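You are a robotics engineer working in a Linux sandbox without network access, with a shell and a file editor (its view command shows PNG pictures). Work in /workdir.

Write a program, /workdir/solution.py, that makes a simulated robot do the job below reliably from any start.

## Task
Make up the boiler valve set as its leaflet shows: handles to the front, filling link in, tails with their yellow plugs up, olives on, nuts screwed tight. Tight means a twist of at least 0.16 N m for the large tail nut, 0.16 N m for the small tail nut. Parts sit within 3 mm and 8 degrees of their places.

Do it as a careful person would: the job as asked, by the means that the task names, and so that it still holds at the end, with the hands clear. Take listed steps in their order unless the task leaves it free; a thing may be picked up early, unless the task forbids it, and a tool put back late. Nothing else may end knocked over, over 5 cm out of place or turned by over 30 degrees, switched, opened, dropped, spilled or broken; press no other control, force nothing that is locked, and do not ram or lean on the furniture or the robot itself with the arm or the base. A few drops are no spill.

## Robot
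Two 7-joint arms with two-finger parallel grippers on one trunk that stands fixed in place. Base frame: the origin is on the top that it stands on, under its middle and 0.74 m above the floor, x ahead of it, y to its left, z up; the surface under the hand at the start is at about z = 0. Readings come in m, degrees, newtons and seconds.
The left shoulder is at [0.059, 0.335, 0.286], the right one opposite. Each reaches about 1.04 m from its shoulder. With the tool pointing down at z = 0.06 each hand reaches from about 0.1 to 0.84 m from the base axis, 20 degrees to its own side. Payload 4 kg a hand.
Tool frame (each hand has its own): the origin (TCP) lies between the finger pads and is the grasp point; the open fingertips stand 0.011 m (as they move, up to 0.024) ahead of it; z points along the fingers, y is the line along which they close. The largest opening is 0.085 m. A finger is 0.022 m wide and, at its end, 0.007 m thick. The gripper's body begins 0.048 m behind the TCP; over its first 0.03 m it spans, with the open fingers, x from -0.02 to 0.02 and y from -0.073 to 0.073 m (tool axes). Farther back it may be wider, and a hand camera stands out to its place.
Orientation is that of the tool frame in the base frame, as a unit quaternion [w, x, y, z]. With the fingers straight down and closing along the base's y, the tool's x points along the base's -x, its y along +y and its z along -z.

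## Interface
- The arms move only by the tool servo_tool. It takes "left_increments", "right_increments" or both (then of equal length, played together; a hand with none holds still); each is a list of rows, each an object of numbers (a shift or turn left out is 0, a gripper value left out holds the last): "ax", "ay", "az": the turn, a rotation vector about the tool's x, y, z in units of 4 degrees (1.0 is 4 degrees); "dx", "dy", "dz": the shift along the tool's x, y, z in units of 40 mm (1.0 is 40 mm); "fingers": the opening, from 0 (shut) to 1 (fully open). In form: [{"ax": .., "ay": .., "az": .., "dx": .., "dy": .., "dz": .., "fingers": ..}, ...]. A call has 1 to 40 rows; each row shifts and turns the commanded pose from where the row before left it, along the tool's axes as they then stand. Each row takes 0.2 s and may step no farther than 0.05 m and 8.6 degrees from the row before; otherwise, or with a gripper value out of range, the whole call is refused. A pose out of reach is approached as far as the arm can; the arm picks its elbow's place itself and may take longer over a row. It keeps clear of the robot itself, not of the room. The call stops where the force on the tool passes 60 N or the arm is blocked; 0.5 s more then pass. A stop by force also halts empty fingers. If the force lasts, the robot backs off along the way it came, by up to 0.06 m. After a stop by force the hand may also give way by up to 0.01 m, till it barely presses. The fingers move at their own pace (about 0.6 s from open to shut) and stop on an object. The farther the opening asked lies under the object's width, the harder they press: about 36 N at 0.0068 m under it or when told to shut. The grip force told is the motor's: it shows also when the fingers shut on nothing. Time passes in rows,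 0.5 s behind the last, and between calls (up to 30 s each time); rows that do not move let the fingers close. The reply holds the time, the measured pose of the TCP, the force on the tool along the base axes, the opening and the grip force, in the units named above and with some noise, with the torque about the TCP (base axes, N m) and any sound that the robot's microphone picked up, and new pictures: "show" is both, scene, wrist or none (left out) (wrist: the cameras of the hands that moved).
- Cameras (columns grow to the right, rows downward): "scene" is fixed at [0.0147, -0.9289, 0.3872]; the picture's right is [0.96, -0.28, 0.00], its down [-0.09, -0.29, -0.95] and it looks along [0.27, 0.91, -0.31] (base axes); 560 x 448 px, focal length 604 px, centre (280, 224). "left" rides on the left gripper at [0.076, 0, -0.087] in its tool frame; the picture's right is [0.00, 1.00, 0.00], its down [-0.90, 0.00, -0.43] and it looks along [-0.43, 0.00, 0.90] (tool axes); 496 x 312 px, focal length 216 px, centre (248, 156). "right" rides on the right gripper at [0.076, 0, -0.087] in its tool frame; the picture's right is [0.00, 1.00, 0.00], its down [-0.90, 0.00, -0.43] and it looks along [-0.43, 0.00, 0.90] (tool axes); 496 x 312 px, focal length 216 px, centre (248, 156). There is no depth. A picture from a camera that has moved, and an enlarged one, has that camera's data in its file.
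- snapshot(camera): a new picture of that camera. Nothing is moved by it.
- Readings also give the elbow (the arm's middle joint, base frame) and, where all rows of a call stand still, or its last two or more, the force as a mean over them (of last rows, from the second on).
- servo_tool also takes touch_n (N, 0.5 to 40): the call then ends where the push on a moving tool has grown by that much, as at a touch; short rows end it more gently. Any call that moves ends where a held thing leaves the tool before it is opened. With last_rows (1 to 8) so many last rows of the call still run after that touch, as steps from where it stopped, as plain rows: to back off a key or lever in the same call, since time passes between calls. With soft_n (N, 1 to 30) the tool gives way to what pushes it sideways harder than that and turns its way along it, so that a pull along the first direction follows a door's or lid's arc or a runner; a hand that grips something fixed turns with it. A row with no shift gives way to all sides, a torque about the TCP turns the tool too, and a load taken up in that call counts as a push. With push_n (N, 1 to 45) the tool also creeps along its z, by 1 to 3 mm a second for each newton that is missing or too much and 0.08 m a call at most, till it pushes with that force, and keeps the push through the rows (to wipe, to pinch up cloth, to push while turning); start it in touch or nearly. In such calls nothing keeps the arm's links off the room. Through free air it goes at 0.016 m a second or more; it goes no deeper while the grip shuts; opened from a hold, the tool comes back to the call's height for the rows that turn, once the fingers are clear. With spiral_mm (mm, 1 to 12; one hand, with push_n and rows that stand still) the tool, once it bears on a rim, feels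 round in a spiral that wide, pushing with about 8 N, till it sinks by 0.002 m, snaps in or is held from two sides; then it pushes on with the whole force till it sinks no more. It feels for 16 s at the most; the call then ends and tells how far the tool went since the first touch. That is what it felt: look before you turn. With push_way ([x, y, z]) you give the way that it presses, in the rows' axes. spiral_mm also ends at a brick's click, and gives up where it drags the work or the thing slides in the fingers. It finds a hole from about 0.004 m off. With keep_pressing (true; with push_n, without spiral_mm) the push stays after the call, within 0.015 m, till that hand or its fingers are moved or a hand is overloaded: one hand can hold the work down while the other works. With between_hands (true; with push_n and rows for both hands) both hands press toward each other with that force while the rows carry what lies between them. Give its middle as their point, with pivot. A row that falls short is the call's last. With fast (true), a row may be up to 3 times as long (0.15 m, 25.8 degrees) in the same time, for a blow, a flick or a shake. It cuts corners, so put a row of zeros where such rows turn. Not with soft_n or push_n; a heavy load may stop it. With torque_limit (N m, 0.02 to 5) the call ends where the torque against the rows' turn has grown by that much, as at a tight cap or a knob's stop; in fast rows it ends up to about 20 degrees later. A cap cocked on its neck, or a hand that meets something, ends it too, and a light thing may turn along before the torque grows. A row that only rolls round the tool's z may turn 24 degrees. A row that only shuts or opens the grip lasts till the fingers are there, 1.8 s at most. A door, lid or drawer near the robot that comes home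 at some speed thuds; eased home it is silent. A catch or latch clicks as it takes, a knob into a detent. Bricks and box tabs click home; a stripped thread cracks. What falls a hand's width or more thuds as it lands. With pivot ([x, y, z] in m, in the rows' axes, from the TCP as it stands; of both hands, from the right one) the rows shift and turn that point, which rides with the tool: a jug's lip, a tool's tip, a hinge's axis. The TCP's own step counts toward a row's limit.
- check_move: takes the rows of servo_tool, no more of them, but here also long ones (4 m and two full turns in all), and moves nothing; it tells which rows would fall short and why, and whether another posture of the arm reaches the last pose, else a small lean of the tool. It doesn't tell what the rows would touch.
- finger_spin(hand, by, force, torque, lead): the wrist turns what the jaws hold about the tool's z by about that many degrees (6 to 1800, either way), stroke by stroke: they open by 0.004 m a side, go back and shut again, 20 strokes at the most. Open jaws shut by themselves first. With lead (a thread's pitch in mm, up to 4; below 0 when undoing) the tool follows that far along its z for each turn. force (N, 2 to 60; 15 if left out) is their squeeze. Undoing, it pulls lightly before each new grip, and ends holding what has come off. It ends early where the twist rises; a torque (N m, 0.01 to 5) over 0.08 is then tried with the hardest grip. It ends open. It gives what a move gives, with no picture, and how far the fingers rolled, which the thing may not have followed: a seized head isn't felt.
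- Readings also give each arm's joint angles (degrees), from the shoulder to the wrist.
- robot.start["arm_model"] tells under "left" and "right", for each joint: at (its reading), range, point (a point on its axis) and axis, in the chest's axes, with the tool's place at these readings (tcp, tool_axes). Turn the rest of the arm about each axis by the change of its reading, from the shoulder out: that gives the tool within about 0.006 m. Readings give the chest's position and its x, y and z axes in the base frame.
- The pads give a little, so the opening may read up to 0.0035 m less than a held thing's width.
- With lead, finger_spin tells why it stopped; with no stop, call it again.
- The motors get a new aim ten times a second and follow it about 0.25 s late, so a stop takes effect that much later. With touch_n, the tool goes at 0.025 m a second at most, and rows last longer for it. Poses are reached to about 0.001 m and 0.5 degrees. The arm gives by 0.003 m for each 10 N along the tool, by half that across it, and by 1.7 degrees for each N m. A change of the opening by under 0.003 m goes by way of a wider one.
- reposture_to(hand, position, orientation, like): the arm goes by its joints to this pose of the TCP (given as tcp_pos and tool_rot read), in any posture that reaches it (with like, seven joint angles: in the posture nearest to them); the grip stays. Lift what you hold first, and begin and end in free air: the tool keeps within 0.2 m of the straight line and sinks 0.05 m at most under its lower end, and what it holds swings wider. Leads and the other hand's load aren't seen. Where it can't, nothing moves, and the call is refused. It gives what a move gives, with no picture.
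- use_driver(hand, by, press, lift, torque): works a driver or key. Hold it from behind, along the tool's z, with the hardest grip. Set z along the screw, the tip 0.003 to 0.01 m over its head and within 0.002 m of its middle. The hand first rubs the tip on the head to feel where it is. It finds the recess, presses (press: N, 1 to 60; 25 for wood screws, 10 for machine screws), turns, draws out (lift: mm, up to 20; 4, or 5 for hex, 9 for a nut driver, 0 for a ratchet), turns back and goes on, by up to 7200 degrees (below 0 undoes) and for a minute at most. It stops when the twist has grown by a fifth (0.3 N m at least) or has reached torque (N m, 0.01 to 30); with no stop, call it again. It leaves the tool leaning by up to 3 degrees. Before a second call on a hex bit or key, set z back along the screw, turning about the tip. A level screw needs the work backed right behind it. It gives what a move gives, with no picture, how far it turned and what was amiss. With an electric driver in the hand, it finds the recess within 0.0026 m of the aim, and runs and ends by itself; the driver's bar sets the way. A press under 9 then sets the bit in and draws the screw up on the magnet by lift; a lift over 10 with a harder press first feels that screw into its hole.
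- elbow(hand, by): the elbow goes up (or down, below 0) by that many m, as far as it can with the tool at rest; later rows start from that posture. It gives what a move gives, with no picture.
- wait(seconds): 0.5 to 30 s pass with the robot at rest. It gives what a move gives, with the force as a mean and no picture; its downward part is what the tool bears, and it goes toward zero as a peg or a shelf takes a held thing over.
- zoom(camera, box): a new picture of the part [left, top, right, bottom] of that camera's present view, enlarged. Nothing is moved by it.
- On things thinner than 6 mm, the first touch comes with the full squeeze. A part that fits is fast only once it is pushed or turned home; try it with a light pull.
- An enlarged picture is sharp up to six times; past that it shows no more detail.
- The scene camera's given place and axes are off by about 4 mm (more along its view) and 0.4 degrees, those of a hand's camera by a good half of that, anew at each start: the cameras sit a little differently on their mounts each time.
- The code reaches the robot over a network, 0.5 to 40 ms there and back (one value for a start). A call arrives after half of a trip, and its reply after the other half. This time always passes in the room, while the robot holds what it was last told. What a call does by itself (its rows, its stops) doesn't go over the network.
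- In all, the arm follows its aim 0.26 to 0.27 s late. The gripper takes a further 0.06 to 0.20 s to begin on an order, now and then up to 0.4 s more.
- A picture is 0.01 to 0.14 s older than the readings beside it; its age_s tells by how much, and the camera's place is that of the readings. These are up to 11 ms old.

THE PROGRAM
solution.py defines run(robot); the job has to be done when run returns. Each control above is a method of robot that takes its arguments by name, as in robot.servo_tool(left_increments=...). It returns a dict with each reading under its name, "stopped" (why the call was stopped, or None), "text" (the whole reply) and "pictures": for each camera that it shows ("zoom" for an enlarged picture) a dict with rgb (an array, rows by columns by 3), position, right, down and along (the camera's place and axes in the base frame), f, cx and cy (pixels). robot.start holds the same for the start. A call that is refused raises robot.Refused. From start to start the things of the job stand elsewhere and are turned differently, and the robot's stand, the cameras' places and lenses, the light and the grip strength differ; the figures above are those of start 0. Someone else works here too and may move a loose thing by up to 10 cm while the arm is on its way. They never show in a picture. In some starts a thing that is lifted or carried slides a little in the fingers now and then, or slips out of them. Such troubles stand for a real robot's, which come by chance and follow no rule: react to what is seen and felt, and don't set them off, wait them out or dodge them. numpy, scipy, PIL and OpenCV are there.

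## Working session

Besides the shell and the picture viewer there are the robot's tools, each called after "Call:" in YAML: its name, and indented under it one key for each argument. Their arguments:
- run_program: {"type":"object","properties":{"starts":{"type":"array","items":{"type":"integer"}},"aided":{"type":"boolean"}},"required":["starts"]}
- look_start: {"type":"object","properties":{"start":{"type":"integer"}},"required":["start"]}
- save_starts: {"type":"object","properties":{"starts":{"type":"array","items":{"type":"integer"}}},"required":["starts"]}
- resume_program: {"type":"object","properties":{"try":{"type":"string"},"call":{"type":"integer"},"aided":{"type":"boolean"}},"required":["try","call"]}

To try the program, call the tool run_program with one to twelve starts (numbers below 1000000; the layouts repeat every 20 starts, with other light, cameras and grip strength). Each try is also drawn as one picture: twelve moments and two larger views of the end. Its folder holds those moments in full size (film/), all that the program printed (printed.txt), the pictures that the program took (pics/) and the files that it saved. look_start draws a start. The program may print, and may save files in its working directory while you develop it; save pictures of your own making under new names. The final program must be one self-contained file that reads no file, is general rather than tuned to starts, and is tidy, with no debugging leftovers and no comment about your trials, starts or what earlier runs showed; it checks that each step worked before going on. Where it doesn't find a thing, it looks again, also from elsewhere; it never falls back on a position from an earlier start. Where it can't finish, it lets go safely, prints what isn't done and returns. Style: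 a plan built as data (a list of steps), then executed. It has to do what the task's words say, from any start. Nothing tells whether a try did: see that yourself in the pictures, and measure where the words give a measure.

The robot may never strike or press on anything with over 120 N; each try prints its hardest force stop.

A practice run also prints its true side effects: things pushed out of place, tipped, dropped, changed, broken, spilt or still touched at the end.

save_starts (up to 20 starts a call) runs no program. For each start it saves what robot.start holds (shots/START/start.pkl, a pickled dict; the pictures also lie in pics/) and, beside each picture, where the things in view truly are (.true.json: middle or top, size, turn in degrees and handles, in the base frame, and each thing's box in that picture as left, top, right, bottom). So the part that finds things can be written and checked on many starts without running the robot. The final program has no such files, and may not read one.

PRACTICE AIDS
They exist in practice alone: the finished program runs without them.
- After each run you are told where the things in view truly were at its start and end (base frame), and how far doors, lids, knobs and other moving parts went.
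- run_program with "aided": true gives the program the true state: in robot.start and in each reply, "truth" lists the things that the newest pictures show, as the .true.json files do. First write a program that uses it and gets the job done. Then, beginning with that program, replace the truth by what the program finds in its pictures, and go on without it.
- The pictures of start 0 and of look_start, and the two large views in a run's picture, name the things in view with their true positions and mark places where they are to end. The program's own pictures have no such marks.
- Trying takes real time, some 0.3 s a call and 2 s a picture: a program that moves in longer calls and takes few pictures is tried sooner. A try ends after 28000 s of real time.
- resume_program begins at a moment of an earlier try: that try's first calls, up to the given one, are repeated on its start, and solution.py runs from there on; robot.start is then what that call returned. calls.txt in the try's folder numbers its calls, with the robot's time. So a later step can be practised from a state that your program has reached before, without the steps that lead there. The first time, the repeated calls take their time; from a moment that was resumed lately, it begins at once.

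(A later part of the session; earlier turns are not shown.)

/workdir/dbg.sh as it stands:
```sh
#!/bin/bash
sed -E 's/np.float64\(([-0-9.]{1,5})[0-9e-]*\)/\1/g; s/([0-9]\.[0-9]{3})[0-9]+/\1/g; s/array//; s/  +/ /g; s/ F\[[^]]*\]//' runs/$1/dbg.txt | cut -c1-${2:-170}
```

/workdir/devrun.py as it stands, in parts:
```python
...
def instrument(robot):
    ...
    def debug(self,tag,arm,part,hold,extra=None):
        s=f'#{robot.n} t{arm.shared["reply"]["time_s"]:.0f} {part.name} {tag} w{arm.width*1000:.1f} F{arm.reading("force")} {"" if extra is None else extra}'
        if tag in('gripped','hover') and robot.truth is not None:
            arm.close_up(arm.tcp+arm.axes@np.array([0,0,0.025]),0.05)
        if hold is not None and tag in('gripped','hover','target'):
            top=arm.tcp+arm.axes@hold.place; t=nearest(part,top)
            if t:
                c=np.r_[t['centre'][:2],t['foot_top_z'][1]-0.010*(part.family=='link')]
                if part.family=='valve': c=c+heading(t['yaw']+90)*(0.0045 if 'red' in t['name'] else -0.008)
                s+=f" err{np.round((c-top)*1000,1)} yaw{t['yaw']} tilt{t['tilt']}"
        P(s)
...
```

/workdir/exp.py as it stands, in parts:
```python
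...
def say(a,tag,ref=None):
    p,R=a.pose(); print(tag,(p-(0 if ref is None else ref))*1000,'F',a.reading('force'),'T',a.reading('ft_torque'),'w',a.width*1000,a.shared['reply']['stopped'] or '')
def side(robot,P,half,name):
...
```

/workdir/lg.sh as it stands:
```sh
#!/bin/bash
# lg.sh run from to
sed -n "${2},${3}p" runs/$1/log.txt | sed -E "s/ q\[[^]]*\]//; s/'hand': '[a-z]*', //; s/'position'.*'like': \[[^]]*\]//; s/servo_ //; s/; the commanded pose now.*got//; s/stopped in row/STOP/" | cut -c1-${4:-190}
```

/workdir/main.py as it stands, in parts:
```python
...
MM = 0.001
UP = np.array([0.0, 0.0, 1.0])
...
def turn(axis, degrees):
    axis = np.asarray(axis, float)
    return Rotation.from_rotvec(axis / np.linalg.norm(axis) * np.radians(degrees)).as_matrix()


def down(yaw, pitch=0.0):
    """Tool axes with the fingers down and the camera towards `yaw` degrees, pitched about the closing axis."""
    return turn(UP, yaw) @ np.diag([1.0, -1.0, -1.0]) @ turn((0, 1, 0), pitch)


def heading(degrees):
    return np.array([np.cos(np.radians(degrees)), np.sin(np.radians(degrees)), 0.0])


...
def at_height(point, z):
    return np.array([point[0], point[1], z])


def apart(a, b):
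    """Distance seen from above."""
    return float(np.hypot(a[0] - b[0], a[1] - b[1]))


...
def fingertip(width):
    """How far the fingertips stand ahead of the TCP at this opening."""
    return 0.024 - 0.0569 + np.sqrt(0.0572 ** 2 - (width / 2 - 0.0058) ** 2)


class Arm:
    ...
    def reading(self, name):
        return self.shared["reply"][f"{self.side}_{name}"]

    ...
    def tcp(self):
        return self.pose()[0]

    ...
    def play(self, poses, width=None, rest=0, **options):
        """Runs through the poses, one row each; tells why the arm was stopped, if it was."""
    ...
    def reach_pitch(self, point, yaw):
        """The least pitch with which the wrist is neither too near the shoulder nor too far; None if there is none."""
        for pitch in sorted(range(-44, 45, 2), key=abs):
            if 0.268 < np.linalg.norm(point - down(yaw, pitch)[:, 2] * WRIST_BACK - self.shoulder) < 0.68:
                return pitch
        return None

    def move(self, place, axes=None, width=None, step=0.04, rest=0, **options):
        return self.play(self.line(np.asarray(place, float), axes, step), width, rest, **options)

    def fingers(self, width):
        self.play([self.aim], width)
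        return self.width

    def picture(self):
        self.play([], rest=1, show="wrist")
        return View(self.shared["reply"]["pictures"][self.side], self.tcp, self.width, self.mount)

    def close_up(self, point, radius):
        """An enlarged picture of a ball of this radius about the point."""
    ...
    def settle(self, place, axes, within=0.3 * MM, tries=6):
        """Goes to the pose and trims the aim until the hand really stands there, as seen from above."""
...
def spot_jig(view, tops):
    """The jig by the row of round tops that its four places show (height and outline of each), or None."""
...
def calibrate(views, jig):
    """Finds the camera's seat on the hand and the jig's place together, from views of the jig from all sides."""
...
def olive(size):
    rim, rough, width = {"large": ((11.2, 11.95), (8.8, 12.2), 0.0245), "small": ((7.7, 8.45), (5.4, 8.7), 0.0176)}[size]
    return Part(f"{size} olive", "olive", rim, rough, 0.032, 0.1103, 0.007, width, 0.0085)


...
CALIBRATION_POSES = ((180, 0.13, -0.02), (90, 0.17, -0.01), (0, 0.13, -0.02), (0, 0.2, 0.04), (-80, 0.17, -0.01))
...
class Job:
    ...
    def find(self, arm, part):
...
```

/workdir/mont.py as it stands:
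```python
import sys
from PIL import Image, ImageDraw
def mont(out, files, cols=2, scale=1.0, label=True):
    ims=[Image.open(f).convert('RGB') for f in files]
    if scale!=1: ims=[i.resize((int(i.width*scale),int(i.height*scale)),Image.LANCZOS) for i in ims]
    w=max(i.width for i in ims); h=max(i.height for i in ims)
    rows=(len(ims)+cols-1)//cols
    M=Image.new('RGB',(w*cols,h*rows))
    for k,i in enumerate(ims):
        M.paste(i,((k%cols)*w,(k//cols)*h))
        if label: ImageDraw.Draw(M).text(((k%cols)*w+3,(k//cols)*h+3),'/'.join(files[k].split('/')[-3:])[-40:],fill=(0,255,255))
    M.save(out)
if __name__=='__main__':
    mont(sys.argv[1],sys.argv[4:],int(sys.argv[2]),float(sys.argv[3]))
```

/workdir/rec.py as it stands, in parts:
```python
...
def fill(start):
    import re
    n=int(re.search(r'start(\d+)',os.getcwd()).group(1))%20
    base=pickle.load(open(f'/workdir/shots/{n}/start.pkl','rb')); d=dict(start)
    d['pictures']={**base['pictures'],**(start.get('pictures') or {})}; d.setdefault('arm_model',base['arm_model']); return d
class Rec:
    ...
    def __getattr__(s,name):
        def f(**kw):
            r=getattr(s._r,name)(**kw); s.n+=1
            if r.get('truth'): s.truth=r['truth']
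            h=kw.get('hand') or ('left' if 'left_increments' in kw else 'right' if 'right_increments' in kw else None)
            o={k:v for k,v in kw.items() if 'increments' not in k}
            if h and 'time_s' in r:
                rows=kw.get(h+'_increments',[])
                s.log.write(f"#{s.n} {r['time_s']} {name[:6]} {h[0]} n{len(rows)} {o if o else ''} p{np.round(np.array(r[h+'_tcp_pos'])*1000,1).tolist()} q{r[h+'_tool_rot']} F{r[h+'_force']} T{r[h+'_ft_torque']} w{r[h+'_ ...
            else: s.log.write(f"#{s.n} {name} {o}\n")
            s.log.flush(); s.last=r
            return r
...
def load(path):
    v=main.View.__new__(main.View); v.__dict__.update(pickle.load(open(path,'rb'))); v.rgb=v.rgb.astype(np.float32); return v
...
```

```bash
cd /workdir
./dbg.sh 023_start3 150 | grep -E "nut|olive" | grep -v "gripped" | sed -E 's/^#[0-9]+ t[0-9]+ //; s/stopped in row/ST/; s/\(right hand\): the//' | cut -c1-100
```

```text
large olive lifted w24.8 
large olive target w24.8 (([335.1 , 29.17, 181. ]), 0.089, 0.694) err[ 0.2 -0. 0.6] yaw-91.0 tilt3
large olive hover w24.8 (0.000, 0.513) err[0.1 0.6 1.2] yaw-91.0 tilt3
large olive down w24.8 5.739
small olive lifted w17.5 
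small olive target w17.5 (([334.94, -37.46, 181. ]), 0.089, 0.690) err[0.2 0.3 0.4] yaw-92.0 tilt0
small olive hover w17.5 (3.125, 0.686) err[0.5 0.5 0.1] yaw-91.0 tilt0
small olive down w17.5 7.069
small olive down w17.5 6.969
small olive down w17.5 7.169
small olive lifted w17.3 
small olive target w17.3 (([ 334.48, -102.98, 181. ]), 0.089, 0.696) err[ 0.6 -0.2 0.6] yaw-89.0 til
small olive hover w17.3 (-4.37, 0.719) err[ 0.2 -0.3 -0.1] yaw-90.0 tilt0
small olive down w17.3 8.144
small olive down w17.3 8.144
small olive down w17.3 8.044
large olive lifted w24.2 
large olive target w24.2 (([ 335.18, -168.17, 181. ]), 0.089, 0.704) err[0.2 0.4 1.3] yaw-90.0 tilt5
large olive hover w24.2 (-0.00, 0.487) err[-0.2 0.4 1.2] yaw-91.0 tilt5
large olive down w24.2 8.736
large olive down w24.2 8.736
large olive down w24.2 8.736
large nut lifted w31.9 
large nut target w31.9 (([335.62, 28.87, 181. ]), 0.089, 0.603) err[ 48.4 -461.6 -174.3] yaw-95.0 ti
large nut hover w31.9 (-0.00, 0.757) err[ 45.6 -501.7 -168.3] yaw-95.0 tilt0
large nut down w31.9 7.749
large nut down w31.9 0.449
large nut stroke w32.1 (180, 0.032, 0.032, '')
large nut stroke w32.0 (360, 0.032, 0.032, '')
large nut stroke w31.9 (539, 0.031, 0.031, '')
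large nut stroke w32.2 (719, 0.032, 0.032, '')
large nut stroke w32.1 (899, 0.032, 0.032, '')
large nut stroke w32.1 (1079, 0.032, 0.032, '')
large nut stroke w31.6 (1259, 0.031, 0.031, '')
large nut stroke w31.6 (1438, 0.031, 0.031, '')
large nut stroke w29.8 (1459, 0.031, 0.029, 'ST 7  torque grew by the amount asked; th')
small nut lifted w23.9 
small nut target w23.9 (([335.59, -37.48, 181. ]), 0.089, 0.618) err[-0.4 0. -0.1] yaw-30.0 tilt0
small nut hover w23.9 (-0.00, 0.765) err[ 0.1 0.8 -0.1] yaw-30.0 tilt1
small nut down w23.9 -0.381
small nut stroke w23.6 (180, 0.023, 0.023, '')
small nut stroke w23.4 (360, 0.023, 0.023, '')
small nut stroke w23.8 (540, 0.023, 0.023, '')
small nut stroke w23.4 (720, 0.023, 0.023, '')
small nut stroke w23.6 (900, 0.023, 0.023, '')
small nut stroke w23.5 (1080, 0.023, 0.023, '')
small nut stroke w23.3 (1260, 0.023, 0.023, '')
small nut stroke w23.3 (1440, 0.023, 0.023, '')
small nut stroke w22.5 (1466, 0.023, 0.022, 'ST 8  torque grew by the amount asked; th')
small nut lifted w23.7 
small nut target w23.7 (([ 334.87, -102.9 , 181. ]), 0.089, 0.630) err[-0.5 -0.3 -0.2] yaw30.0 tilt0
small nut hover w23.7 (-0.00, 0.771) err[-0. -0.2 -0.5] yaw30.0 tilt0
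small nut down w23.7 -0.005
small nut stroke w23.7 (180, 0.023, 0.023, '')
small nut stroke w23.3 (360, 0.023, 0.023, '')
small nut stroke w23.7 (540, 0.023, 0.023, '')
small nut stroke w23.3 (720, 0.023, 0.023, '')
small nut stroke w23.9 (899, 0.023, 0.023, '')
small nut stroke w23.6 (1079, 0.023, 0.023, '')
small nut stroke w23.3 (1259, 0.023, 0.023, '')
small nut stroke w23.2 (1439, 0.023, 0.023, '')
small nut stroke w22.2 (1479, 0.023, 0.022, 'ST 11  torque grew by the amount asked; t')
large nut lifted w31.9 
large nut target w31.9 (([ 335.13, -169.03, 181. ]), 0.089, 0.602) err[-0. 0. 0.8] yaw30.0 tilt0
large nut hover w31.9 (-4.37, 0.725) err[0.1 0.7 0.1] yaw30.0 tilt0
large nut down w31.9 -0.155
large nut stroke w31.8 (180, 0.031, 0.031, '')
large nut stroke w32.2 (360, 0.032, 0.032, '')
large nut stroke w32.2 (540, 0.032, 0.032, '')
large nut stroke w32.1 (720, 0.032, 0.032, '')
large nut stroke w32.1 (900, 0.032, 0.032, '')
large nut stroke w32.2 (1080, 0.032, 0.032, '')
large nut stroke w31.7 (1261, 0.031, 0.031, '')
large nut stroke w31.3 (1441, 0.031, 0.031, '')
large nut stroke w22.5 (1620, 0.031, 0.022, '')
```

```bash
cd /workdir && for s in 7 8 9; do echo == $s; ./dbg.sh 023_start$s 230 | grep -E "hover|TROUBLE|^\[" | sed -E 's/ t[0-9]+ / /; s/ hover w[0-9.]+//' | cut -c1-200; done
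```

```text
== 7
#57 large red valve (-0.00, 0.711) err[ 0.1 0. -0.9] yaw-90.0 tilt0
#88 small red valve (-0.00, 0.841) err[-1. 0.4 0. ] yaw-90.0 tilt0
#121 small blue valve (-0.00, 0.831) err[ 0.3 -0.4 0.1] yaw-90.0 tilt0
#140 TROUBLE the large blue valve slipped out of the fingers
[('large blue-handled valve', [0.414, 0.383, 0.046], 67)]
#153 TROUBLE the large blue valve is not to be seen
[('large blue-handled valve', [0.414, 0.383, 0.046], 67)]
#186 TROUBLE the place for the filling link is not to be seen
[('filling link', [0.34, -0.14, 0.043], 136)]
#199 TROUBLE the filling link is not to be seen
[('filling link', [0.34, -0.14, 0.043], 136)]
#234 large tail (-0.00, 0.569) err[-0. -0.4 -0.2] yaw-104.0 tilt0
#262 small tail (-9.99, 0.622) err[-0.2 0.2 -0.4] yaw-104.0 tilt0
#294 small tail (0.002, 0.547) err[0.2 0.2 0.9] yaw-105.0 tilt1
#336 large olive (0.000, 0.462) err[0.2 0.4 1.3] yaw-104.0 tilt3
#376 small olive (-0.00, 0.680) err[ 0.4 -0.3 0.3] yaw-104.0 tilt1
#420 small olive (-8.12, 0.653) err[ 0.4 0.1 -0.3] yaw-87.0 tilt0
#454 large nut (0.000, 0.581) err[0.3 1. 1.6] yaw-29.0 tilt1
#599 small nut (-0.00, 0.773) err[-0.2 -0.3 -0.5] yaw-90.0 tilt0
#741 small nut (0.001, 0.731) err[-0.4 0.6 0.5] yaw-29.0 tilt1
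== 8
#60 large red valve (3.125, 0.741) err[-0.8 -0.1 -0.1] yaw-91.0 tilt1
#93 small red valve (-2.49, 0.773) err[-0.8 -0.3 0.2] yaw-90.0 tilt0
#121 small blue valve (-0.00, 0.808) err[-0.2 0.5 -0.7] yaw-90.0 tilt0
#152 large blue valve (-0.00, 0.700) err[-0.3 0.3 -0.6] yaw-90.0 tilt0
#184 filling link (-0.00, 0.476) err[ 0.2 -0. -1.9] yaw-90.0 tilt0
#228 large tail (0.000, 0.486) err[ 0.1 -0.5 0.3] yaw-102.0 tilt0
#264 small tail (0.000, 0.568) err[0.1 0.6 0.8] yaw-102.0 tilt0
#292 small tail (-0.00, 0.604) err[0.3 0.4 0. ] yaw-102.0 tilt0
#324 large tail (-0.00, 0.615) err[-0.4 0.4 -0.8] yaw-102.0 tilt0
#361 large olive (-0.00, 0.409) err[0.1 0.4 0.5] yaw-102.0 tilt5
#389 TROUBLE the small olive is not to be seen
[('small tail olive', [0.255, -0.184, 0.021], 180), ('small tail olive', [0.208, -0.224, 0.026], 90)]
#423 TROUBLE the fingers did not close on the small olive
[('small tail olive', [0.255, -0.185, 0.021], 180), ('small tail olive', [0.208, -0.224, 0.026], 90)]
#450 TROUBLE the fingers did not close on the small olive
[('small tail olive', [0.255, -0.186, 0.021], 180), ('small tail olive', [0.208, -0.224, 0.026], 90)]
#495 TROUBLE the fingers did not close on the small olive
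[('small tail olive', [0.254, -0.186, 0.021], 180), ('small tail olive', [0.208, -0.224, 0.026], 90)]
#537 large olive (0.000, 0.530) err[ 0.4 -0.6 0.8] yaw-102.0 tilt2
#564 large nut (-8.12, 0.561) err[ -14.5 -505.2 -166.3] yaw-102.0 tilt0
#706 small nut (-0.00, 0.774) err[ 0.4 -0.4 0.2] yaw30.0 tilt0
#854 small nut (1.250, 0.722) err[ 0.3 -0.1 0. ] yaw-30.0 tilt0
#990 large nut (-0.00, 0.676) err[-0.1 -0.5 -0.6] yaw-30.0 tilt0
== 9
#69 large red valve (-0.00, 0.529) err[-1.1 -0.2 -0.4] yaw-90.0 tilt0
#97 small red valve (-0.00, 0.849) err[ 0.2 -0.1 0.1] yaw-90.0 tilt0
#129 small blue valve (-0.00, 0.803) err[ 0.4 -0.2 -0.6] yaw-90.0 tilt0
#164 large blue valve (-0.00, 0.702) err[-0.4 0.2 -0.8] yaw-90.0 tilt0
#204 filling link (-0.00, 0.459) err[-0.4 0.5 -0.7] yaw-90.0 tilt0
#249 large tail (-0.00, 0.632) err[-1.2 -0.6 -0.9] yaw-99.0 tilt0
#287 small tail (6.874, 0.652) err[-0.4 0.1 -0. ] yaw-99.0 tilt0
#317 small tail (0.000, 0.470) err[ 0.4 -0. 0.6] yaw-89.0 tilt0
#354 large tail (-0.00, 0.609) err[-0.1 -0.5 -0. ] yaw-99.0 tilt0
#374 TROUBLE the large olive slipped out of the fingers
[('large tail olive', [0.287, -0.025, 0.012], 0), ('large tail olive', [0.224, -0.398, 0.028], 0)]
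#419 large olive (0.000, 0.538) err[-0.3 -0.1 1. ] yaw-99.0 tilt4
#451 TROUBLE the small olive is not to be seen
[('small tail olive', [0.267, -0.281, 0.021], 180), ('small tail olive', [0.259, -0.334, 0.021], 180)]
#490 TROUBLE the small olive is not to be seen
[('small tail olive', [0.267, -0.281, 0.021], 180), ('small tail olive', [0.259, -0.334, 0.021], 180)]
#529 TROUBLE the small olive is not to be seen
[('small tail olive', [0.267, -0.281, 0.021], 180), ('small tail olive', [0.259, -0.334, 0.021], 180)]
#566 TROUBLE the small olive is not to be seen
[('small tail olive', [0.267, -0.281, 0.021], 180), ('small tail olive', [0.259, -0.334, 0.021], 180)]
#601 TROUBLE the large olive is not to be seen
[('large tail olive', [0.287, -0.025, 0.012], 0), ('large tail olive', [0.334, 0.028, 0.107], 0)]
#638 TROUBLE the large olive is not to be seen
[('large tail olive', [0.287, -0.025, 0.012], 0), ('large tail olive', [0.334, 0.028, 0.107], 0)]
#678 large nut (-0.00, 0.717) err[ -44. -499.5 -167.6] yaw-98.0 tilt0
#817 small nut (0.000, 0.752) err[-0.3 0. -0.1] yaw-30.0 tilt0
#968 small nut (-0.00, 0.778) err[ 0.4 -0.1 -0. ] yaw-30.0 tilt0
#1124 large nut (-0.00, 0.698) err[ 0. -0.2 -0.4] yaw30.0 tilt0
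```

```bash
cd /workdir && cat > hist.py <<'E'
import sys,glob,pickle,numpy as np
run,key=sys.argv[1],sys.argv[2]; last=None
seen={}
for f in sorted(glob.glob(f'runs/{run}/v/*.pkl')):
    T=pickle.load(open(f,'rb')).get('truth') or []
    for t in T:
        if key in t['name']:
            k=(t['name'],tuple(np.round(np.array(t['centre'])/0.004).astype(int)),round(t['tilt']/15))
            if k not in seen: seen[k]=[f[-9:-4],f[-9:-4],t]
            seen[k][1]=f[-9:-4]
for k,(a,b,t) in seen.items(): print(a,b,t['name'],t['centre'],t['yaw'],t['tilt'])
E
python3 hist.py 023_start8 "small tail olive"; echo;  python3 hist.py 023_start9 "small tail olive"; ./dbg.sh 023_start9 | sed -n '/small tail/p' | cut -c1-120 | head -14
```

```text
0002r 0344r small tail olive [0.233, -0.178, 0.029] -102.0 0
0006r 0344r small tail olive [0.22, -0.239, 0.029] -102.0 0
0349r 0992r small tail olive [0.255, -0.184, 0.021] -100.0 180
0377r 0506r small tail olive [0.208, -0.224, 0.026] -145.0 90
0539r 0992r small tail olive [0.214, -0.22, 0.026] 36.0 90

0004r 0407r small tail olive [0.245, -0.276, 0.029] -99.0 0
0004r 0407r small tail olive [0.235, -0.338, 0.029] -99.0 0
0412r 1126r small tail olive [0.267, -0.281, 0.021] -92.0 180
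0412r 1126r small tail olive [0.259, -0.334, 0.021] -70.0 180
#269 t339 small tail gripped w14.5 err[-0.5 -0.4 0. ] yaw-99.0 tilt0
#273 t343 small tail lifted w14.5 
#276 t346 small tail target w14.5 (([335.35, -37.13, 103.3 ]), 0.095, 0.672) err[ 0.4 -0.3 -0. ] yaw-99.0 tilt0
#287 t355 small tail hover w14.5 (6.874, 0.652) err[-0.4 0.1 -0. ] yaw-99.0 tilt0
#290 t358 small tail down w14.5 0.030
#304 t375 small tail gripped w14.7 err[-0.1 0.1 -0. ] yaw-99.0 tilt0
#308 t378 small tail lifted w14.7 
#311 t381 small tail target w14.7 (([ 335.31, -102.08, 103.3 ]), 0.095, 0.699) err[-0.2 -0.2 -1.4] yaw-88.0 tilt0
#317 t386 small tail hover w14.7 (0.000, 0.470) err[ 0.4 -0. 0.6] yaw-89.0 tilt0
#320 t389 small tail down w14.7 0.131
[('small tail olive', [0.267, -0.281, 0.021], 180), ('small tail olive', [0.259, -0.334, 0.021], 180)]
[('small tail olive', [0.267, -0.281, 0.021], 180), ('small tail olive', [0.259, -0.334, 0.021], 180)]
[('small tail olive', [0.267, -0.281, 0.021], 180), ('small tail olive', [0.259, -0.334, 0.021], 180)]
[('small tail olive', [0.267, -0.281, 0.021], 180), ('small tail olive', [0.259, -0.334, 0.021], 180)]
```

```bash
cd /workdir && ./lg.sh 023_start9 395 412 220 | sed 's/ T\[[^]]*\]//'; python3 mont.py tmp/a.png 3 0.7 runs/023_start9/v/{0397r,0399r,0400r,0401r,0407r,0412r}.png 2>/dev/null || ls runs/023_start9/v/0{39,40,41}*.png
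```

```text
#395 472.3 r n1  p[201.2, -458.9, 102.2] F[0.0, 0.4, -0.2] w45.1 g0.1 J[-17, 17, 17, 139, 5, 36, 29]  
#396 zoom {'camera': 'right', 'box': [179, 81, 312, 165]}
#397 473.6 r n3  p[215.2, -399.0, 102.2] F[1.4, -0.6, 0.1] w45.1 g0.1 J[-3, 19, 16, 138, 1, 41, 17]  
#398 474.4 r n1  p[215.1, -399.0, 102.2] F[0.0, 0.2, 0.3] w45.1 g0.1 J[-3, 19, 16, 138, 1, 41, 17]  
#399 zoom {'camera': 'right', 'box': [178, 82, 312, 166]}
#400 475.6 r n2  p[229.0, -398.9, 64.3] F[0.9, 0.4, -0.5] w36.4 g0.1 J[-4, 27, 14, 138, -1, 33, 18]  
#401 476.5 r n2  p[229.0, -398.3, 48.8] F[0.6, 0.0, -0.4] w36.4 g0.1 J[-5, 30, 13, 139, -2, 29, 19]  
#402 477.5 r n2  p[229.2, -398.2, 47.7] F[0.0, -0.7, -0.2] w36.4 g0.0 J[-5, 30, 13, 139, -2, 29, 19]  
#403 478.2 r n1  p[230.2, -398.7, 46.4] F[0.3, 0.3, 0.0] w36.4 g0.1 J[-5, 30, 13, 139, -2, 29, 19]  
#404 479.0 r n1  p[230.5, -397.6, 46.4] F[0.1, -0.3, 0.4] w36.4 g0.1 J[-5, 30, 13, 139, -2, 29, 19]  
#405 480.2 r n1  p[230.6, -397.6, 46.4] F[-1.7, 1.4, 0.2] w25.2 g39.1 J[-5, 30, 13, 139, -2, 29, 19]  
#406 480.9 r n1  p[230.6, -397.6, 46.4] F[0.2, -0.5, -0.5] w25.2 g38.7 J[-5, 30, 13, 139, -2, 29, 19]  
#407 zoom {'camera': 'right', 'box': [119, 109, 378, 272]}
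#408 482.2 r n3  p[230.4, -397.2, 66.7] F[-0.4, -0.1, -0.7] w25.2 g38.5 J[-4, 26, 14, 138, -1, 34, 18]  
#409 484.4 r n8  p[231.9, -396.7, 215.9] F[-0.2, 0.0, -0.6] w25.2 g38.7 J[0, 4, 15, 125, 4, 69, 13]  
#410 487.9 r n11  p[300.0, 28.6, 213.0] F[-0.1, -0.9, 0.3] w25.2 g39.1 J[41, 31, -8, 86, -9, 75, -46]  
#411 488.7 r n1  p[300.0, 28.5, 213.0] F[-1.0, -0.5, 0.6] w25.2 g38.7 J[41, 31, -8, 86, -9, 75, -46]  
#412 zoom {'camera': 'right', 'box': [169, 78, 325, 176]}
runs/023_start9/v/0390r.png
runs/023_start9/v/0393r.png
runs/023_start9/v/0396r.png
runs/023_start9/v/0399r.png
runs/023_start9/v/0407r.png
runs/023_start9/v/0412r.png
runs/023_start9/v/0416r.png
```

```bash
cd /workdir && python3 hist.py 023_start9 "nut" | head -12; python3 hist.py 023_start9 "board"; python3 hist.py 023_start8 "nut" | head -8; ./lg.sh 023_start8 341 347 200 | sed 's/ J\[[^]]*\]//'; ./lg.sh 023_start9 367 374 220 | sed 's/ J\[[^]]*\]//';  python3 mont.py tmp/a.png 3 0.7 runs/023_start9/v/{0399r,0407r,0416r}.png runs/023_start8/v/{0344r,0377r,0380r}.png
```

```text
0004r 1107r large tail nut [0.29, -0.472, 0.026] -99.0 0
0004r 0942r small tail nut [0.319, -0.288, 0.026] -99.0 0
0004r 0407r small tail nut [0.309, -0.349, 0.026] -99.0 0
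0376r 0407r large tail nut [0.288, -0.47, 0.026] -98.0 0
0376r 0407r small tail nut [0.318, -0.286, 0.026] -99.0 0
0412r 0800r small tail nut [0.31, -0.348, 0.026] -98.0 0
0805r 0805r small tail nut [0.335, -0.077, 0.201] -29.0 0
0809r 0809r small tail nut [0.335, -0.037, 0.202] -29.0 0
0819r 0819r small tail nut [0.334, -0.037, 0.196] -30.0 0
0942r 1126r small tail nut [0.335, -0.037, 0.104] -32.0 0
0952r 0952r small tail nut [0.319, -0.287, 0.027] -99.0 0
0957r 0957r small tail nut [0.334, -0.142, 0.202] -30.0 0
0002r 0344r large tail nut [0.267, -0.376, 0.026] -102.0 0
0002r 0344r small tail nut [0.306, -0.194, 0.026] -102.0 0
0002r 0344r small tail nut [0.281, -0.254, 0.026] -27.0 0
0002r 0337r large tail nut [0.28, -0.315, 0.026] -102.0 0
0349r 0979r large tail nut [0.27, -0.377, 0.026] -102.0 0
0349r 0828r small tail nut [0.309, -0.196, 0.026] -102.0 0
0349r 0693r small tail nut [0.285, -0.256, 0.026] -27.0 0
0349r 0553r large tail nut [0.283, -0.317, 0.026] -102.0 0
#341 412.4 r n1  p[214.1, -299.7, 46.9] F[-0.7, 0.4, -0.4] T[0.01, -0.02, -0.01] w36.2 g0.1  
#342 413.5 r n1  p[214.1, -299.6, 46.9] F[-1.1, -0.6, 0.1] T[0.03, 0.0, 0.03] w25.2 g33.8  
#343 414.2 r n1  p[214.1, -299.6, 46.9] F[-0.4, 0.7, 0.2] T[0.04, 0.0, -0.03] w25.2 g33.2  
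#344 zoom {'camera': 'right', 'box': [115, 108, 371, 269]}
#345 415.4 r n3  p[213.9, -299.4, 68.0] F[0.8, -0.4, 0.3] T[-0.01, 0.04, 0.01] w25.2 g34.1  
#346 417.6 r n8  p[214.6, -299.8, 215.4] F[0.5, -1.3, -1.2] T[-0.01, 0.03, 0.01] w25.2 g33.6  
#347 420.3 r n11  p[249.9, 129.9, 218.5] F[0.3, -0.2, 0.2] T[-0.05, -0.02, 0.0] w25.2 g34.3  
#367 439.6 r n2  p[221.4, -460.0, 47.5] F[-0.5, 0.2, 0.3] T[0.01, 0.01, 0.01] w36.1 g0.0  
#368 440.4 r n1  p[221.4, -460.0, 47.5] F[0.4, -0.2, -0.2] T[-0.01, -0.02, 0.03] w36.1 g0.1  
#369 441.5 r n1  p[221.8, -459.6, 47.7] F[-0.5, -2.5, 0.5] T[-0.05, 0.0, 0.04] w25.3 g39.1  
#370 442.3 r n1  p[221.8, -459.6, 47.7] F[0.8, -3.1, -0.2] T[-0.07, 0.02, -0.02] w25.3 g39.0  
#371 zoom {'camera': 'right', 'box': [119, 109, 378, 272]}
#372 443.6 r n3  p[221.1, -458.4, 68.7] F[-0.3, 0.6, 0.0] T[0.04, 0.0, 0.04] w25.3 g39.2  
#373 445.7 r n8  p[220.7, -460.5, 218.4] F[0.0, 0.3, -0.3] T[0.02, 0.02, -0.04] w25.3 g39.5  
#374 448.9 r n13  p[301.6, 28.6, 216.1] F[0.1, -0.1, -0.2] T[-0.01, -0.03, 0.0] w0.1 g31.2  {'heard': 'thud'}
```

View /workdir/tmp/a.png

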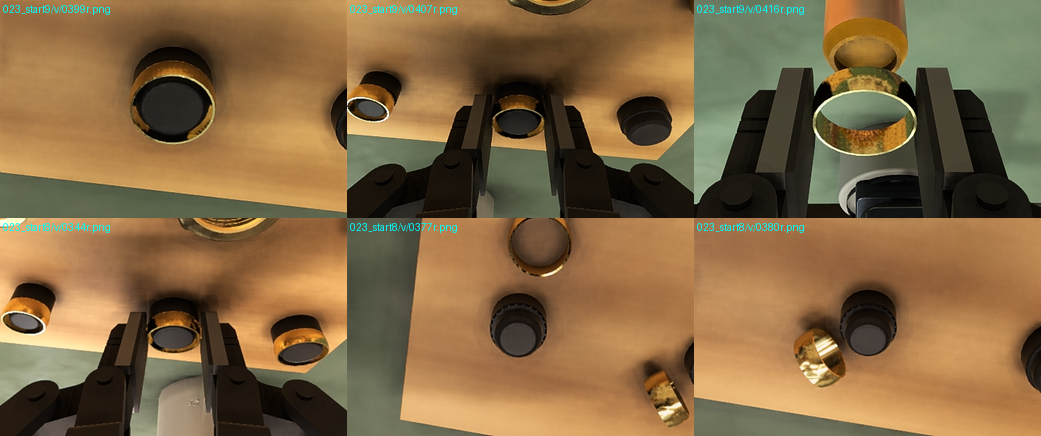

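```bash
cd /workdir && cat > solution.py <<'E'
import sys; sys.path.insert(0,'/workdir')
from devrun import *
def run(robot):
    robot=instrument(robot); job=main.Job(robot); arm=job.right
    job.jig=spot_jig(arm.picture(),job.tops); views=[]
    for k,(yaw,height,offset) in enumerate(CALIBRATION_POSES):
        arm.move(at_height(job.jig.middle+heading(yaw)*offset,height),down(yaw)); views.append(arm.picture())
    arm.mount,job.jig=calibrate(views,job.jig)
    for size in ('large','small'):
      for k in range(2):
        part=olive(size); place,yaw=job.find(arm,part); job.taken.append(place)
        for cover in (0.0055,0.0065,0.0085):
            axes=down(0,arm.reach_pitch(place,0))
            grip=place-UP*cover/2-axes[:,2]*(fingertip(part.width)-cover/2)
            arm.move(grip+UP*0.012,axes,part.width+0.012); arm.move(grip+UP*MM,step=0.006); arm.settle(grip,axes,0.5*MM); arm.fingers(0)
            z0=arm.tcp[2]; a0=arm.aim[0].copy(); out=[]; w=arm.width; e=(arm.tcp-grip)*1000
            for j in range(4):
                arm.move(arm.aim[0]+UP*0.0015,rest=2); out.append(arm.reading('force')[2])
                if out[-1]<-4: break
            arm.close_up(place,0.03); t=min(robot.truth,key=lambda t:apart(t['centre'],place))
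            print(size,cover,'e',e.round(1),'w%.1f %.1f'%(w*1000,arm.width*1000),out,t['tilt'],t['foot_top_z'])
            arm.move(a0,step=0.003); arm.fingers(part.width+0.012)
E
(top -b -d 20 -n 12 | grep -E "^%Cpu" > tmp/top.txt &)
```

```text
(no output)
```

Call:
run_program:
  starts: [8]
  aided: true

```text
start 8: the program ran to its end; ended at 213 s after 218 calls; force stops 0; side effects: none; picture: runs/024_start8/film.png
truly, at the start (base frame, m): large red-handled valve middle [0.264, 0.413, 0.049], turned -74.0 degrees; large plugged copper tail middle [0.345, -0.393, 0.051], turned -102.0 degrees; large tail olive middle [0.194, -0.36, 0.028], turned -102.0 degrees; small red-handled valve middle [0.294, 0.302, 0.049], turned -74.0 degrees; small plugged copper tail middle [0.384, -0.211, 0.051], turned -102.0 degrees; small tail olive middle [0.233, -0.178, 0.029], turned -102.0 degrees; small blue-handled valve middle [0.394, 0.33, 0.049], turned -74.0 degrees; small plugged copper tail middle [0.371, -0.271, 0.051], turned -102.0 degrees; large blue-handled valve middle [0.362, 0.44, 0.049], turned -74.0 degrees; large plugged copper tail middle [0.358, -0.332, 0.051], turned -102.0 degrees; large tail olive middle [0.207, -0.3, 0.028], turned -102.0 degrees; filling link middle [0.203, 0.334, 0.029], turned -74.0 degrees; large tail nut middle [0.267, -0.376, 0.026], turned -102.0 degrees; small tail nut middle [0.306, -0.194, 0.026], turned -102.0 degrees; small tail nut middle [0.281, -0.254, 0.026], turned -27.0 degrees; large tail nut middle [0.28, -0.315, 0.026], turned -102.0 degrees
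truly, at the end (base frame, m): large red-handled valve middle [0.264, 0.413, 0.049], turned -74.0 degrees; large plugged copper tail middle [0.346, -0.393, 0.051], turned -102.0 degrees; large tail olive middle [0.193, -0.361, 0.029], turned -104.0 degrees; small red-handled valve middle [0.294, 0.302, 0.049], turned -74.0 degrees; small plugged copper tail middle [0.384, -0.211, 0.051], turned -102.0 degrees; small tail olive middle [0.234, -0.179, 0.029], turned -101.0 degrees; small blue-handled valve middle [0.394, 0.33, 0.049], turned -74.0 degrees; small plugged copper tail middle [0.372, -0.272, 0.051], turned -102.0 degrees; small tail olive middle [0.221, -0.24, 0.029], turned -98.0 degrees; large blue-handled valve middle [0.362, 0.44, 0.049], turned -74.0 degrees; large tail olive middle [0.207, -0.3, 0.029], turned -102.0 degrees; filling link middle [0.203, 0.334, 0.029], turned -74.0 degrees; large tail nut middle [0.268, -0.377, 0.026], turned -102.0 degrees; small tail nut middle [0.306, -0.195, 0.026], turned -102.0 degrees; small tail nut middle [0.281, -0.255, 0.026], turned -27.0 degrees; large tail nut middle [0.281, -0.316, 0.026], turned -102.0 degrees
large 0.0055 e [-0.   0.  -0.3] w25.4 25.4 [-4.8] 0 [0.027, 0.034]
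large 0.0065 e [-0.2 -0.2 -0.1] w25.2 25.2 [-0.3, 0.4, 0.0, 0.0] 0 [0.031, 0.038]
large 0.0085 e [-0.3 -0.5 -0. ] w25.2 25.2 [0.6, -0.3, -0.3, 0.2] 1 [0.032, 0.039]
large 0.0055 e [-0.3 -0.3  0.8] w25.2 25.2 [-4.0, 0.5, 0.5, -0.4] 0 [0.031, 0.038]
large 0.0065 e [-0.3  0.1  1. ] w25.1 25.1 [0.5, 0.8, 0.1, -0.1] 0 [0.031, 0.038]
large 0.0085 e [0.4 0.1 0.5] w25.2 25.2 [0.0, 0.5, -0.4, -0.4] 1 [0.031, 0.039]
small 0.0055 e [-0.1  0.  -1. ] w18.7 18.7 [0.5, -0.6, 0.3, -0.1] 0 [0.031, 0.038]
small 0.0065 e [-0.3  0.   0.1] w18.1 18.1 [-0.1, -0.5, 0.4, -1.2] 1 [0.031, 0.038]
small 0.0085 e [ 0.2 -0.2  0.7] w18.2 18.2 [-0.4, -0.3, 0.9, -0.6] 1 [0.03, 0.038]
small 0.0055 e [-0.7  0.2  0. ] w18.0 18.0 [-0.8, 0.3, 0.0, 0.0] 0 [0.03, 0.038]
small 0.0065 e [ 0.   0.1 -0.1] w17.8 17.8 [0.0, 0.9, 0.7, 0.7] 0 [0.03, 0.037]
small 0.0085 e [-0.3  0.2  0.3] w18.0 18.0 [0.8, 0.1, -0.1, -0.7] 2 [0.03, 0.038]
```

```bash
cat /workdir/tmp/top.txt | cut -c1-50
```

```text
%Cpu(s):  0.0 us,  2.4 sy,  0.0 ni, 95.2 id,  2.4 
%Cpu(s):  0.1 us,  0.1 sy,  0.0 ni, 99.8 id,  0.0 
%Cpu(s):  0.1 us,  0.1 sy,  0.0 ni, 99.8 id,  0.0 
%Cpu(s):  0.1 us,  0.1 sy,  0.0 ni, 99.8 id,  0.0 
%Cpu(s):  0.1 us,  0.1 sy,  0.0 ni, 99.8 id,  0.0 
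%Cpu(s):  3.8 us,  0.7 sy,  0.0 ni, 95.0 id,  0.3 
%Cpu(s):  1.8 us,  0.2 sy,  0.0 ni, 98.0 id,  0.0 
%Cpu(s):  1.8 us,  0.5 sy,  0.0 ni, 97.6 id,  0.0 
%Cpu(s):  0.5 us,  0.2 sy,  0.0 ni, 99.3 id,  0.0 
%Cpu(s):  0.4 us,  0.2 sy,  0.0 ni, 99.4 id,  0.0 
%Cpu(s):  1.7 us,  0.4 sy,  0.0 ni, 97.8 id,  0.0 
%Cpu(s):  0.4 us,  0.2 sy,  0.0 ni, 99.2 id,  0.0 
```

```bash
cd /workdir && cat > solution.py <<'E'
import sys; sys.path.insert(0,'/workdir')
from devrun import *
import os,re
def run(robot):
    n=int(re.search(r'start(\d+)',os.getcwd()).group(1))
    robot=instrument(robot); job=main.Job(robot); arm=job.right
    job.jig=spot_jig(arm.picture(),job.tops); views=[]
    for k,(yaw,height,offset) in enumerate(CALIBRATION_POSES):
        arm.move(at_height(job.jig.middle+heading(yaw)*offset,height),down(yaw)); views.append(arm.picture())
    arm.mount,job.jig=calibrate(views,job.jig)
    for k in range(2):
        part=olive('large'); place,yaw=job.find(arm,part); job.taken.append(place); cover=0.007
        axes=down(0,arm.reach_pitch(place,0))
        grip=place-UP*cover/2-axes[:,2]*(fingertip(part.width)-cover/2)
        arm.move(grip+UP*0.012,axes,part.width+0.012); arm.move(grip+UP*MM,step=0.006); arm.settle(grip,axes,0.5*MM); arm.fingers(0); arm.play([],rest=2)
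        a0=arm.aim; out=[]; z0=arm.tcp[2]; print('shut',arm.reading('force'),arm.width,arm.reading('gripper_force'))
        if k==1:
            for d in (8,-8,0):
                T=turn(UP,d); arm.play([(place+T@(a0[0]-place),T@a0[1])],rest=2); print(' twist',d,arm.reading('force'),arm.reading('ft_torque')[2])
        for j in range(8):
            arm.move(arm.aim[0]+UP*0.001,rest=2); out.append((round((arm.tcp[2]-z0)*1000,1),arm.reading('force')[2]))
        arm.close_up(place,0.08); print([(t['tilt'],t['foot_top_z']) for t in robot.truth if 'olive' in t['name']])
        print(np.array(out).T.tolist())
        arm.move(a0[0],step=0.003); arm.fingers(part.width+0.012)
E
```

```text
(no output)
```

Call:
run_program:
  starts: [8,9,3]
  aided: true

```text
start 8: the program crashed; ended at 66 s after 54 calls; force stops 0; side effects: vs back olive is still touched; picture: runs/025_start8/film.png
truly, at the start (base frame, m): large red-handled valve middle [0.264, 0.413, 0.049], turned -74.0 degrees; large plugged copper tail middle [0.345, -0.393, 0.051], turned -102.0 degrees; large tail olive middle [0.194, -0.36, 0.028], turned -102.0 degrees; small red-handled valve middle [0.294, 0.302, 0.049], turned -74.0 degrees; small plugged copper tail middle [0.384, -0.211, 0.051], turned -102.0 degrees; small tail olive middle [0.233, -0.178, 0.029], turned -102.0 degrees; small blue-handled valve middle [0.394, 0.33, 0.049], turned -74.0 degrees; small plugged copper tail middle [0.371, -0.271, 0.051], turned -102.0 degrees; large blue-handled valve middle [0.362, 0.44, 0.049], turned -74.0 degrees; large plugged copper tail middle [0.358, -0.332, 0.051], turned -102.0 degrees; large tail olive middle [0.207, -0.3, 0.028], turned -102.0 degrees; filling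 link middle [0.203, 0.334, 0.029], turned -74.0 degrees; large tail nut middle [0.267, -0.376, 0.026], turned -102.0 degrees; small tail nut middle [0.306, -0.194, 0.026], turned -102.0 degrees; small tail nut middle [0.281, -0.254, 0.026], turned -27.0 degrees; large tail nut middle [0.28, -0.315, 0.026], turned -102.0 degrees
truly, at the end (base frame, m): large red-handled valve middle [0.264, 0.413, 0.049], turned -74.0 degrees; large tail olive middle [0.194, -0.361, 0.029], turned -102.0 degrees; small red-handled valve middle [0.294, 0.302, 0.049], turned -74.0 degrees; small plugged copper tail middle [0.384, -0.211, 0.051], turned -102.0 degrees; small tail olive middle [0.233, -0.178, 0.029], turned -102.0 degrees; small blue-handled valve middle [0.394, 0.33, 0.049], turned -74.0 degrees; small plugged copper tail middle [0.371, -0.271, 0.051], turned -102.0 degrees; small tail olive middle [0.22, -0.239, 0.029], turned -102.0 degrees; large blue-handled valve middle [0.362, 0.44, 0.049], turned -74.0 degrees; large tail olive middle [0.207, -0.299, 0.028], turned -102.0 degrees; filling link middle [0.203, 0.334, 0.029], turned -74.0 degrees; large tail nut middle [0.267, -0.376, 0.026], turned -102.0 degrees; small tail nut middle [0.306, -0.194, 0.026], turned -102.0 degrees; small tail nut middle [0.281, -0.254, 0.026], turned -27.0 degrees; large tail nut middle [0.28, -0.315, 0.026], turned -102.0 degrees; tail board middle [0.287, -0.285, 0.016], turned -102.0 degrees
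shut [0.4, -0.6, 0.3] 0.0251 33.3
[(0, [0.033, 0.04]), (0, [0.025, 0.032]), (0, [0.025, 0.032])]
[[0.0, 0.0, 2.8, 3.6, 4.5, 5.6, 6.5, 8.5], [-0.7, -4.1, -0.9, 0.0, 0.2, 0.4, 0.2, 0.1]]
shut [0.7, 1.4, -0.5] 0.0251 34.1
 twist 8 [0.2, 0.4, 0.4] -0.07
Traceback (most recent call last):
  File "solution.py", line 19, in run
    T=turn(UP,d); arm.play([(place+T@(a0[0]-place),T@a0[1])],rest=2); print(' twist',d,arm.reading('force'),arm.reading('ft_torque')[2])
                  ~~~~~~~~^^^^^^^^^^^^^^^^^^^^^^^^^^^^^^^^^^^^^^^^^^
  File "/workdir/main.py", line 301, in play
    reply = self.call("servo_tool", **{f"{self.side}_increments": rows}, **options)
  File "/workdir/main.py", line 286, in call
    self.shared["reply"] = getattr(self.robot, name)(**arguments)
                           ~~~~~~~~~~~~~~~~~~~~~~~~~^^^^^^^^^^^^^
  File "/workdir/rec.py", line 15, in f
    r=getattr(s._r,name)(**kw); s.n+=1
Refused: row 1 steps farther than a row can; nothing moved

start 9: the program crashed; ended at 68 s after 56 calls; force stops 0; side effects: vs back olive is still touched; picture: runs/025_start9/film.png
truly, at the start (base frame, m): large red-handled valve middle [0.334, 0.285, 0.049], turned -93.0 degrees; large plugged copper tail middle [0.369, -0.484, 0.051], turned -99.0 degrees; large tail olive middle [0.216, -0.46, 0.028], turned -99.0 degrees; small red-handled valve middle [0.327, 0.17, 0.049], turned -93.0 degrees; small plugged copper tail middle [0.398, -0.3, 0.051], turned -99.0 degrees; small tail olive middle [0.245, -0.276, 0.029], turned -99.0 degrees; small blue-handled valve middle [0.43, 0.164, 0.049], turned -93.0 degrees; small plugged copper tail middle [0.388, -0.362, 0.051], turned -99.0 degrees; small tail olive middle [0.235, -0.338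, 0.029], turned -99.0 degrees; large blue-handled valve middle [0.436, 0.279, 0.049], turned -93.0 degrees; large plugged copper tail middle [0.379, -0.423, 0.051], turned -99.0 degrees; large tail olive middle [0.226, -0.399, 0.028], turned -99.0 degrees; filling link middle [0.251, 0.23, 0.029], turned -93.0 degrees; large tail nut middle [0.29, -0.472, 0.026], turned -99.0 degrees; small tail nut middle [0.319, -0.288, 0.026], turned -99.0 degrees; small tail nut middle [0.309, -0.349, 0.026], turned -99.0 degrees
truly, at the end (base frame, m): large red-handled valve middle [0.334, 0.285, 0.049], turned -93.0 degrees; large plugged copper tail middle [0.369, -0.484, 0.051], turned -99.0 degrees; large tail olive middle [0.216, -0.46, 0.029], turned -99.0 degrees; small red-handled valve middle [0.327, 0.17, 0.049], turned -93.0 degrees; small plugged copper tail middle [0.398, -0.3, 0.051], turned -99.0 degrees; small tail olive middle [0.245, -0.276, 0.029], turned -99.0 degrees; small blue-handled valve middle [0.43, 0.164, 0.049], turned -93.0 degrees; small plugged copper tail middle [0.389, -0.362, 0.051], turned -99.0 degrees; small tail olive middle [0.235, -0.338, 0.029], turned -99.0 degrees; large blue-handled valve middle [0.436, 0.279, 0.049], turned -93.0 degrees; large plugged copper tail middle [0.379, -0.423, 0.051], turned -99.0 degrees; large tail olive middle [0.226, -0.399, 0.028], turned -98.0 degrees; filling link middle [0.251, 0.23, 0.029], turned -93.0 degrees; large tail nut middle [0.29, -0.472, 0.026], turned -99.0 degrees; small tail nut middle [0.31, -0.349, 0.026], turned -99.0 degrees; large tail nut middle [0.3, -0.41, 0.026], turned -99.0 degrees
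shut [-0.4, 0.6, 0.0] 0.0251 38.3
[(0, [0.032, 0.039]), (0, [0.025, 0.032]), (0, [0.025, 0.032]), (0, [0.025, 0.032])]
[[0.6, 1.5, 2.4, 3.6, 4.6, 5.7, 6.4, 7.3], [-1.4, -0.6, 0.3, 0.7, 0.2, 0.8, 0.6, 0.3]]
shut [0.4, -2.1, 0.0] 0.0253 38.5
 twist 8 [0.1, -4.9, -0.1] -0.12
Traceback (most recent call last):
  File "solution.py", line 19, in run
    T=turn(UP,d); arm.play([(place+T@(a0[0]-place),T@a0[1])],rest=2); print(' twist',d,arm.reading('force'),arm.reading('ft_torque')[2])
                  ~~~~~~~~^^^^^^^^^^^^^^^^^^^^^^^^^^^^^^^^^^^^^^^^^^
  File "/workdir/main.py", line 301, in play
    reply = self.call("servo_tool", **{f"{self.side}_increments": rows}, **options)
  File "/workdir/main.py", line 286, in call
    self.shared["reply"] = getattr(self.robot, name)(**arguments)
                           ~~~~~~~~~~~~~~~~~~~~~~~~~^^^^^^^^^^^^^
  File "/workdir/rec.py", line 15, in f
    r=getattr(s._r,name)(**kw); s.n+=1
Refused: row 1 steps farther than a row can; nothing moved

start 3: the program ran to its end; ended at 99 s after 91 calls; force stops 0; side effects: none; picture: runs/025_start3/film.png
truly, at the start (base frame, m): large red-handled valve middle [0.334, 0.336, 0.049], turned -89.0 degrees; large plugged copper tail middle [0.454, -0.475, 0.051], turned -91.0 degrees; large tail olive middle [0.299, -0.473, 0.028], turned -91.0 degrees; small red-handled valve middle [0.336, 0.221, 0.049], turned -89.0 degrees; small plugged copper tail middle [0.457, -0.289, 0.051], turned -91.0 degrees; small tail olive middle [0.302, -0.287, 0.029], turned -91.0 degrees; small blue-handled valve middle [0.439, 0.223, 0.049], turned -89.0 degrees; small plugged copper tail middle [0.456, -0.351, 0.051], turned -91.0 degrees; small tail olive middle [0.301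, -0.349, 0.029], turned -91.0 degrees; large blue-handled valve middle [0.436, 0.338, 0.049], turned -89.0 degrees; large plugged copper tail middle [0.455, -0.413, 0.051], turned -91.0 degrees; large tail olive middle [0.3, -0.411, 0.028], turned -91.0 degrees; filling link middle [0.255, 0.275, 0.029], turned -89.0 degrees; large tail nut middle [0.383, -0.474, 0.026], turned -95.0 degrees; small tail nut middle [0.377, -0.288, 0.026], turned -91.0 degrees; small tail nut middle [0.376, -0.35, 0.026], turned -91.0 degrees
truly, at the end (base frame, m): large red-handled valve middle [0.334, 0.336, 0.049], turned -89.0 degrees; large plugged copper tail middle [0.454, -0.475, 0.051], turned -91.0 degrees; large tail olive middle [0.299, -0.473, 0.029], turned -91.0 degrees; small red-handled valve middle [0.336, 0.221, 0.049], turned -89.0 degrees; small plugged copper tail middle [0.457, -0.289, 0.051], turned -91.0 degrees; small tail olive middle [0.302, -0.286, 0.029], turned -91.0 degrees; small blue-handled valve middle [0.439, 0.223, 0.049], turned -89.0 degrees; small plugged copper tail middle [0.456, -0.351, 0.051], turned -91.0 degrees; small tail olive middle [0.301, -0.348, 0.029], turned -91.0 degrees; large blue-handled valve middle [0.436, 0.338, 0.049], turned -89.0 degrees; large plugged copper tail middle [0.455, -0.413, 0.051], turned -91.0 degrees; large tail olive middle [0.3, -0.41, 0.029], turned -91.0 degrees; large tail nut middle [0.383, -0.474, 0.026], turned -95.0 degrees; small tail nut middle [0.376, -0.35, 0.026], turned -91.0 degrees; large tail nut middle [0.375, -0.411, 0.026], turned -91.0 degrees; tail board middle [0.375, -0.38, 0.016], turned -91.0 degrees
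shut [-1.0, -2.0, 0.0] 0.0243 21.5
[(0, [0.032, 0.04]), (0, [0.025, 0.032]), (0, [0.025, 0.032]), (0, [0.025, 0.032])]
[[0.0, 0.5, 2.4, 3.6, 4.6, 5.4, 7.0, 8.1], [-3.1, -5.3, 0.1, 0.3, 0.4, 0.1, 0.1, -0.4]]
shut [1.6, 2.2, -0.4] 0.0243 21.4
 twist 8 [-0.6, 0.1, -0.4] -0.15
 twist -8 [0.1, 2.3, -0.3] 0.09
 twist 0 [1.8, 2.3, 0.8] -0.11
[(0, [0.025, 0.032]), (0, [0.025, 0.032]), (0, [0.025, 0.032]), (0, [0.033, 0.04])]
[[0.0, 0.5, 3.1, 4.1, 4.1, 5.8, 5.8, 8.4], [-0.1, -4.5, 1.2, -0.2, -0.4, 0.1, -0.5, 0.2]]
```

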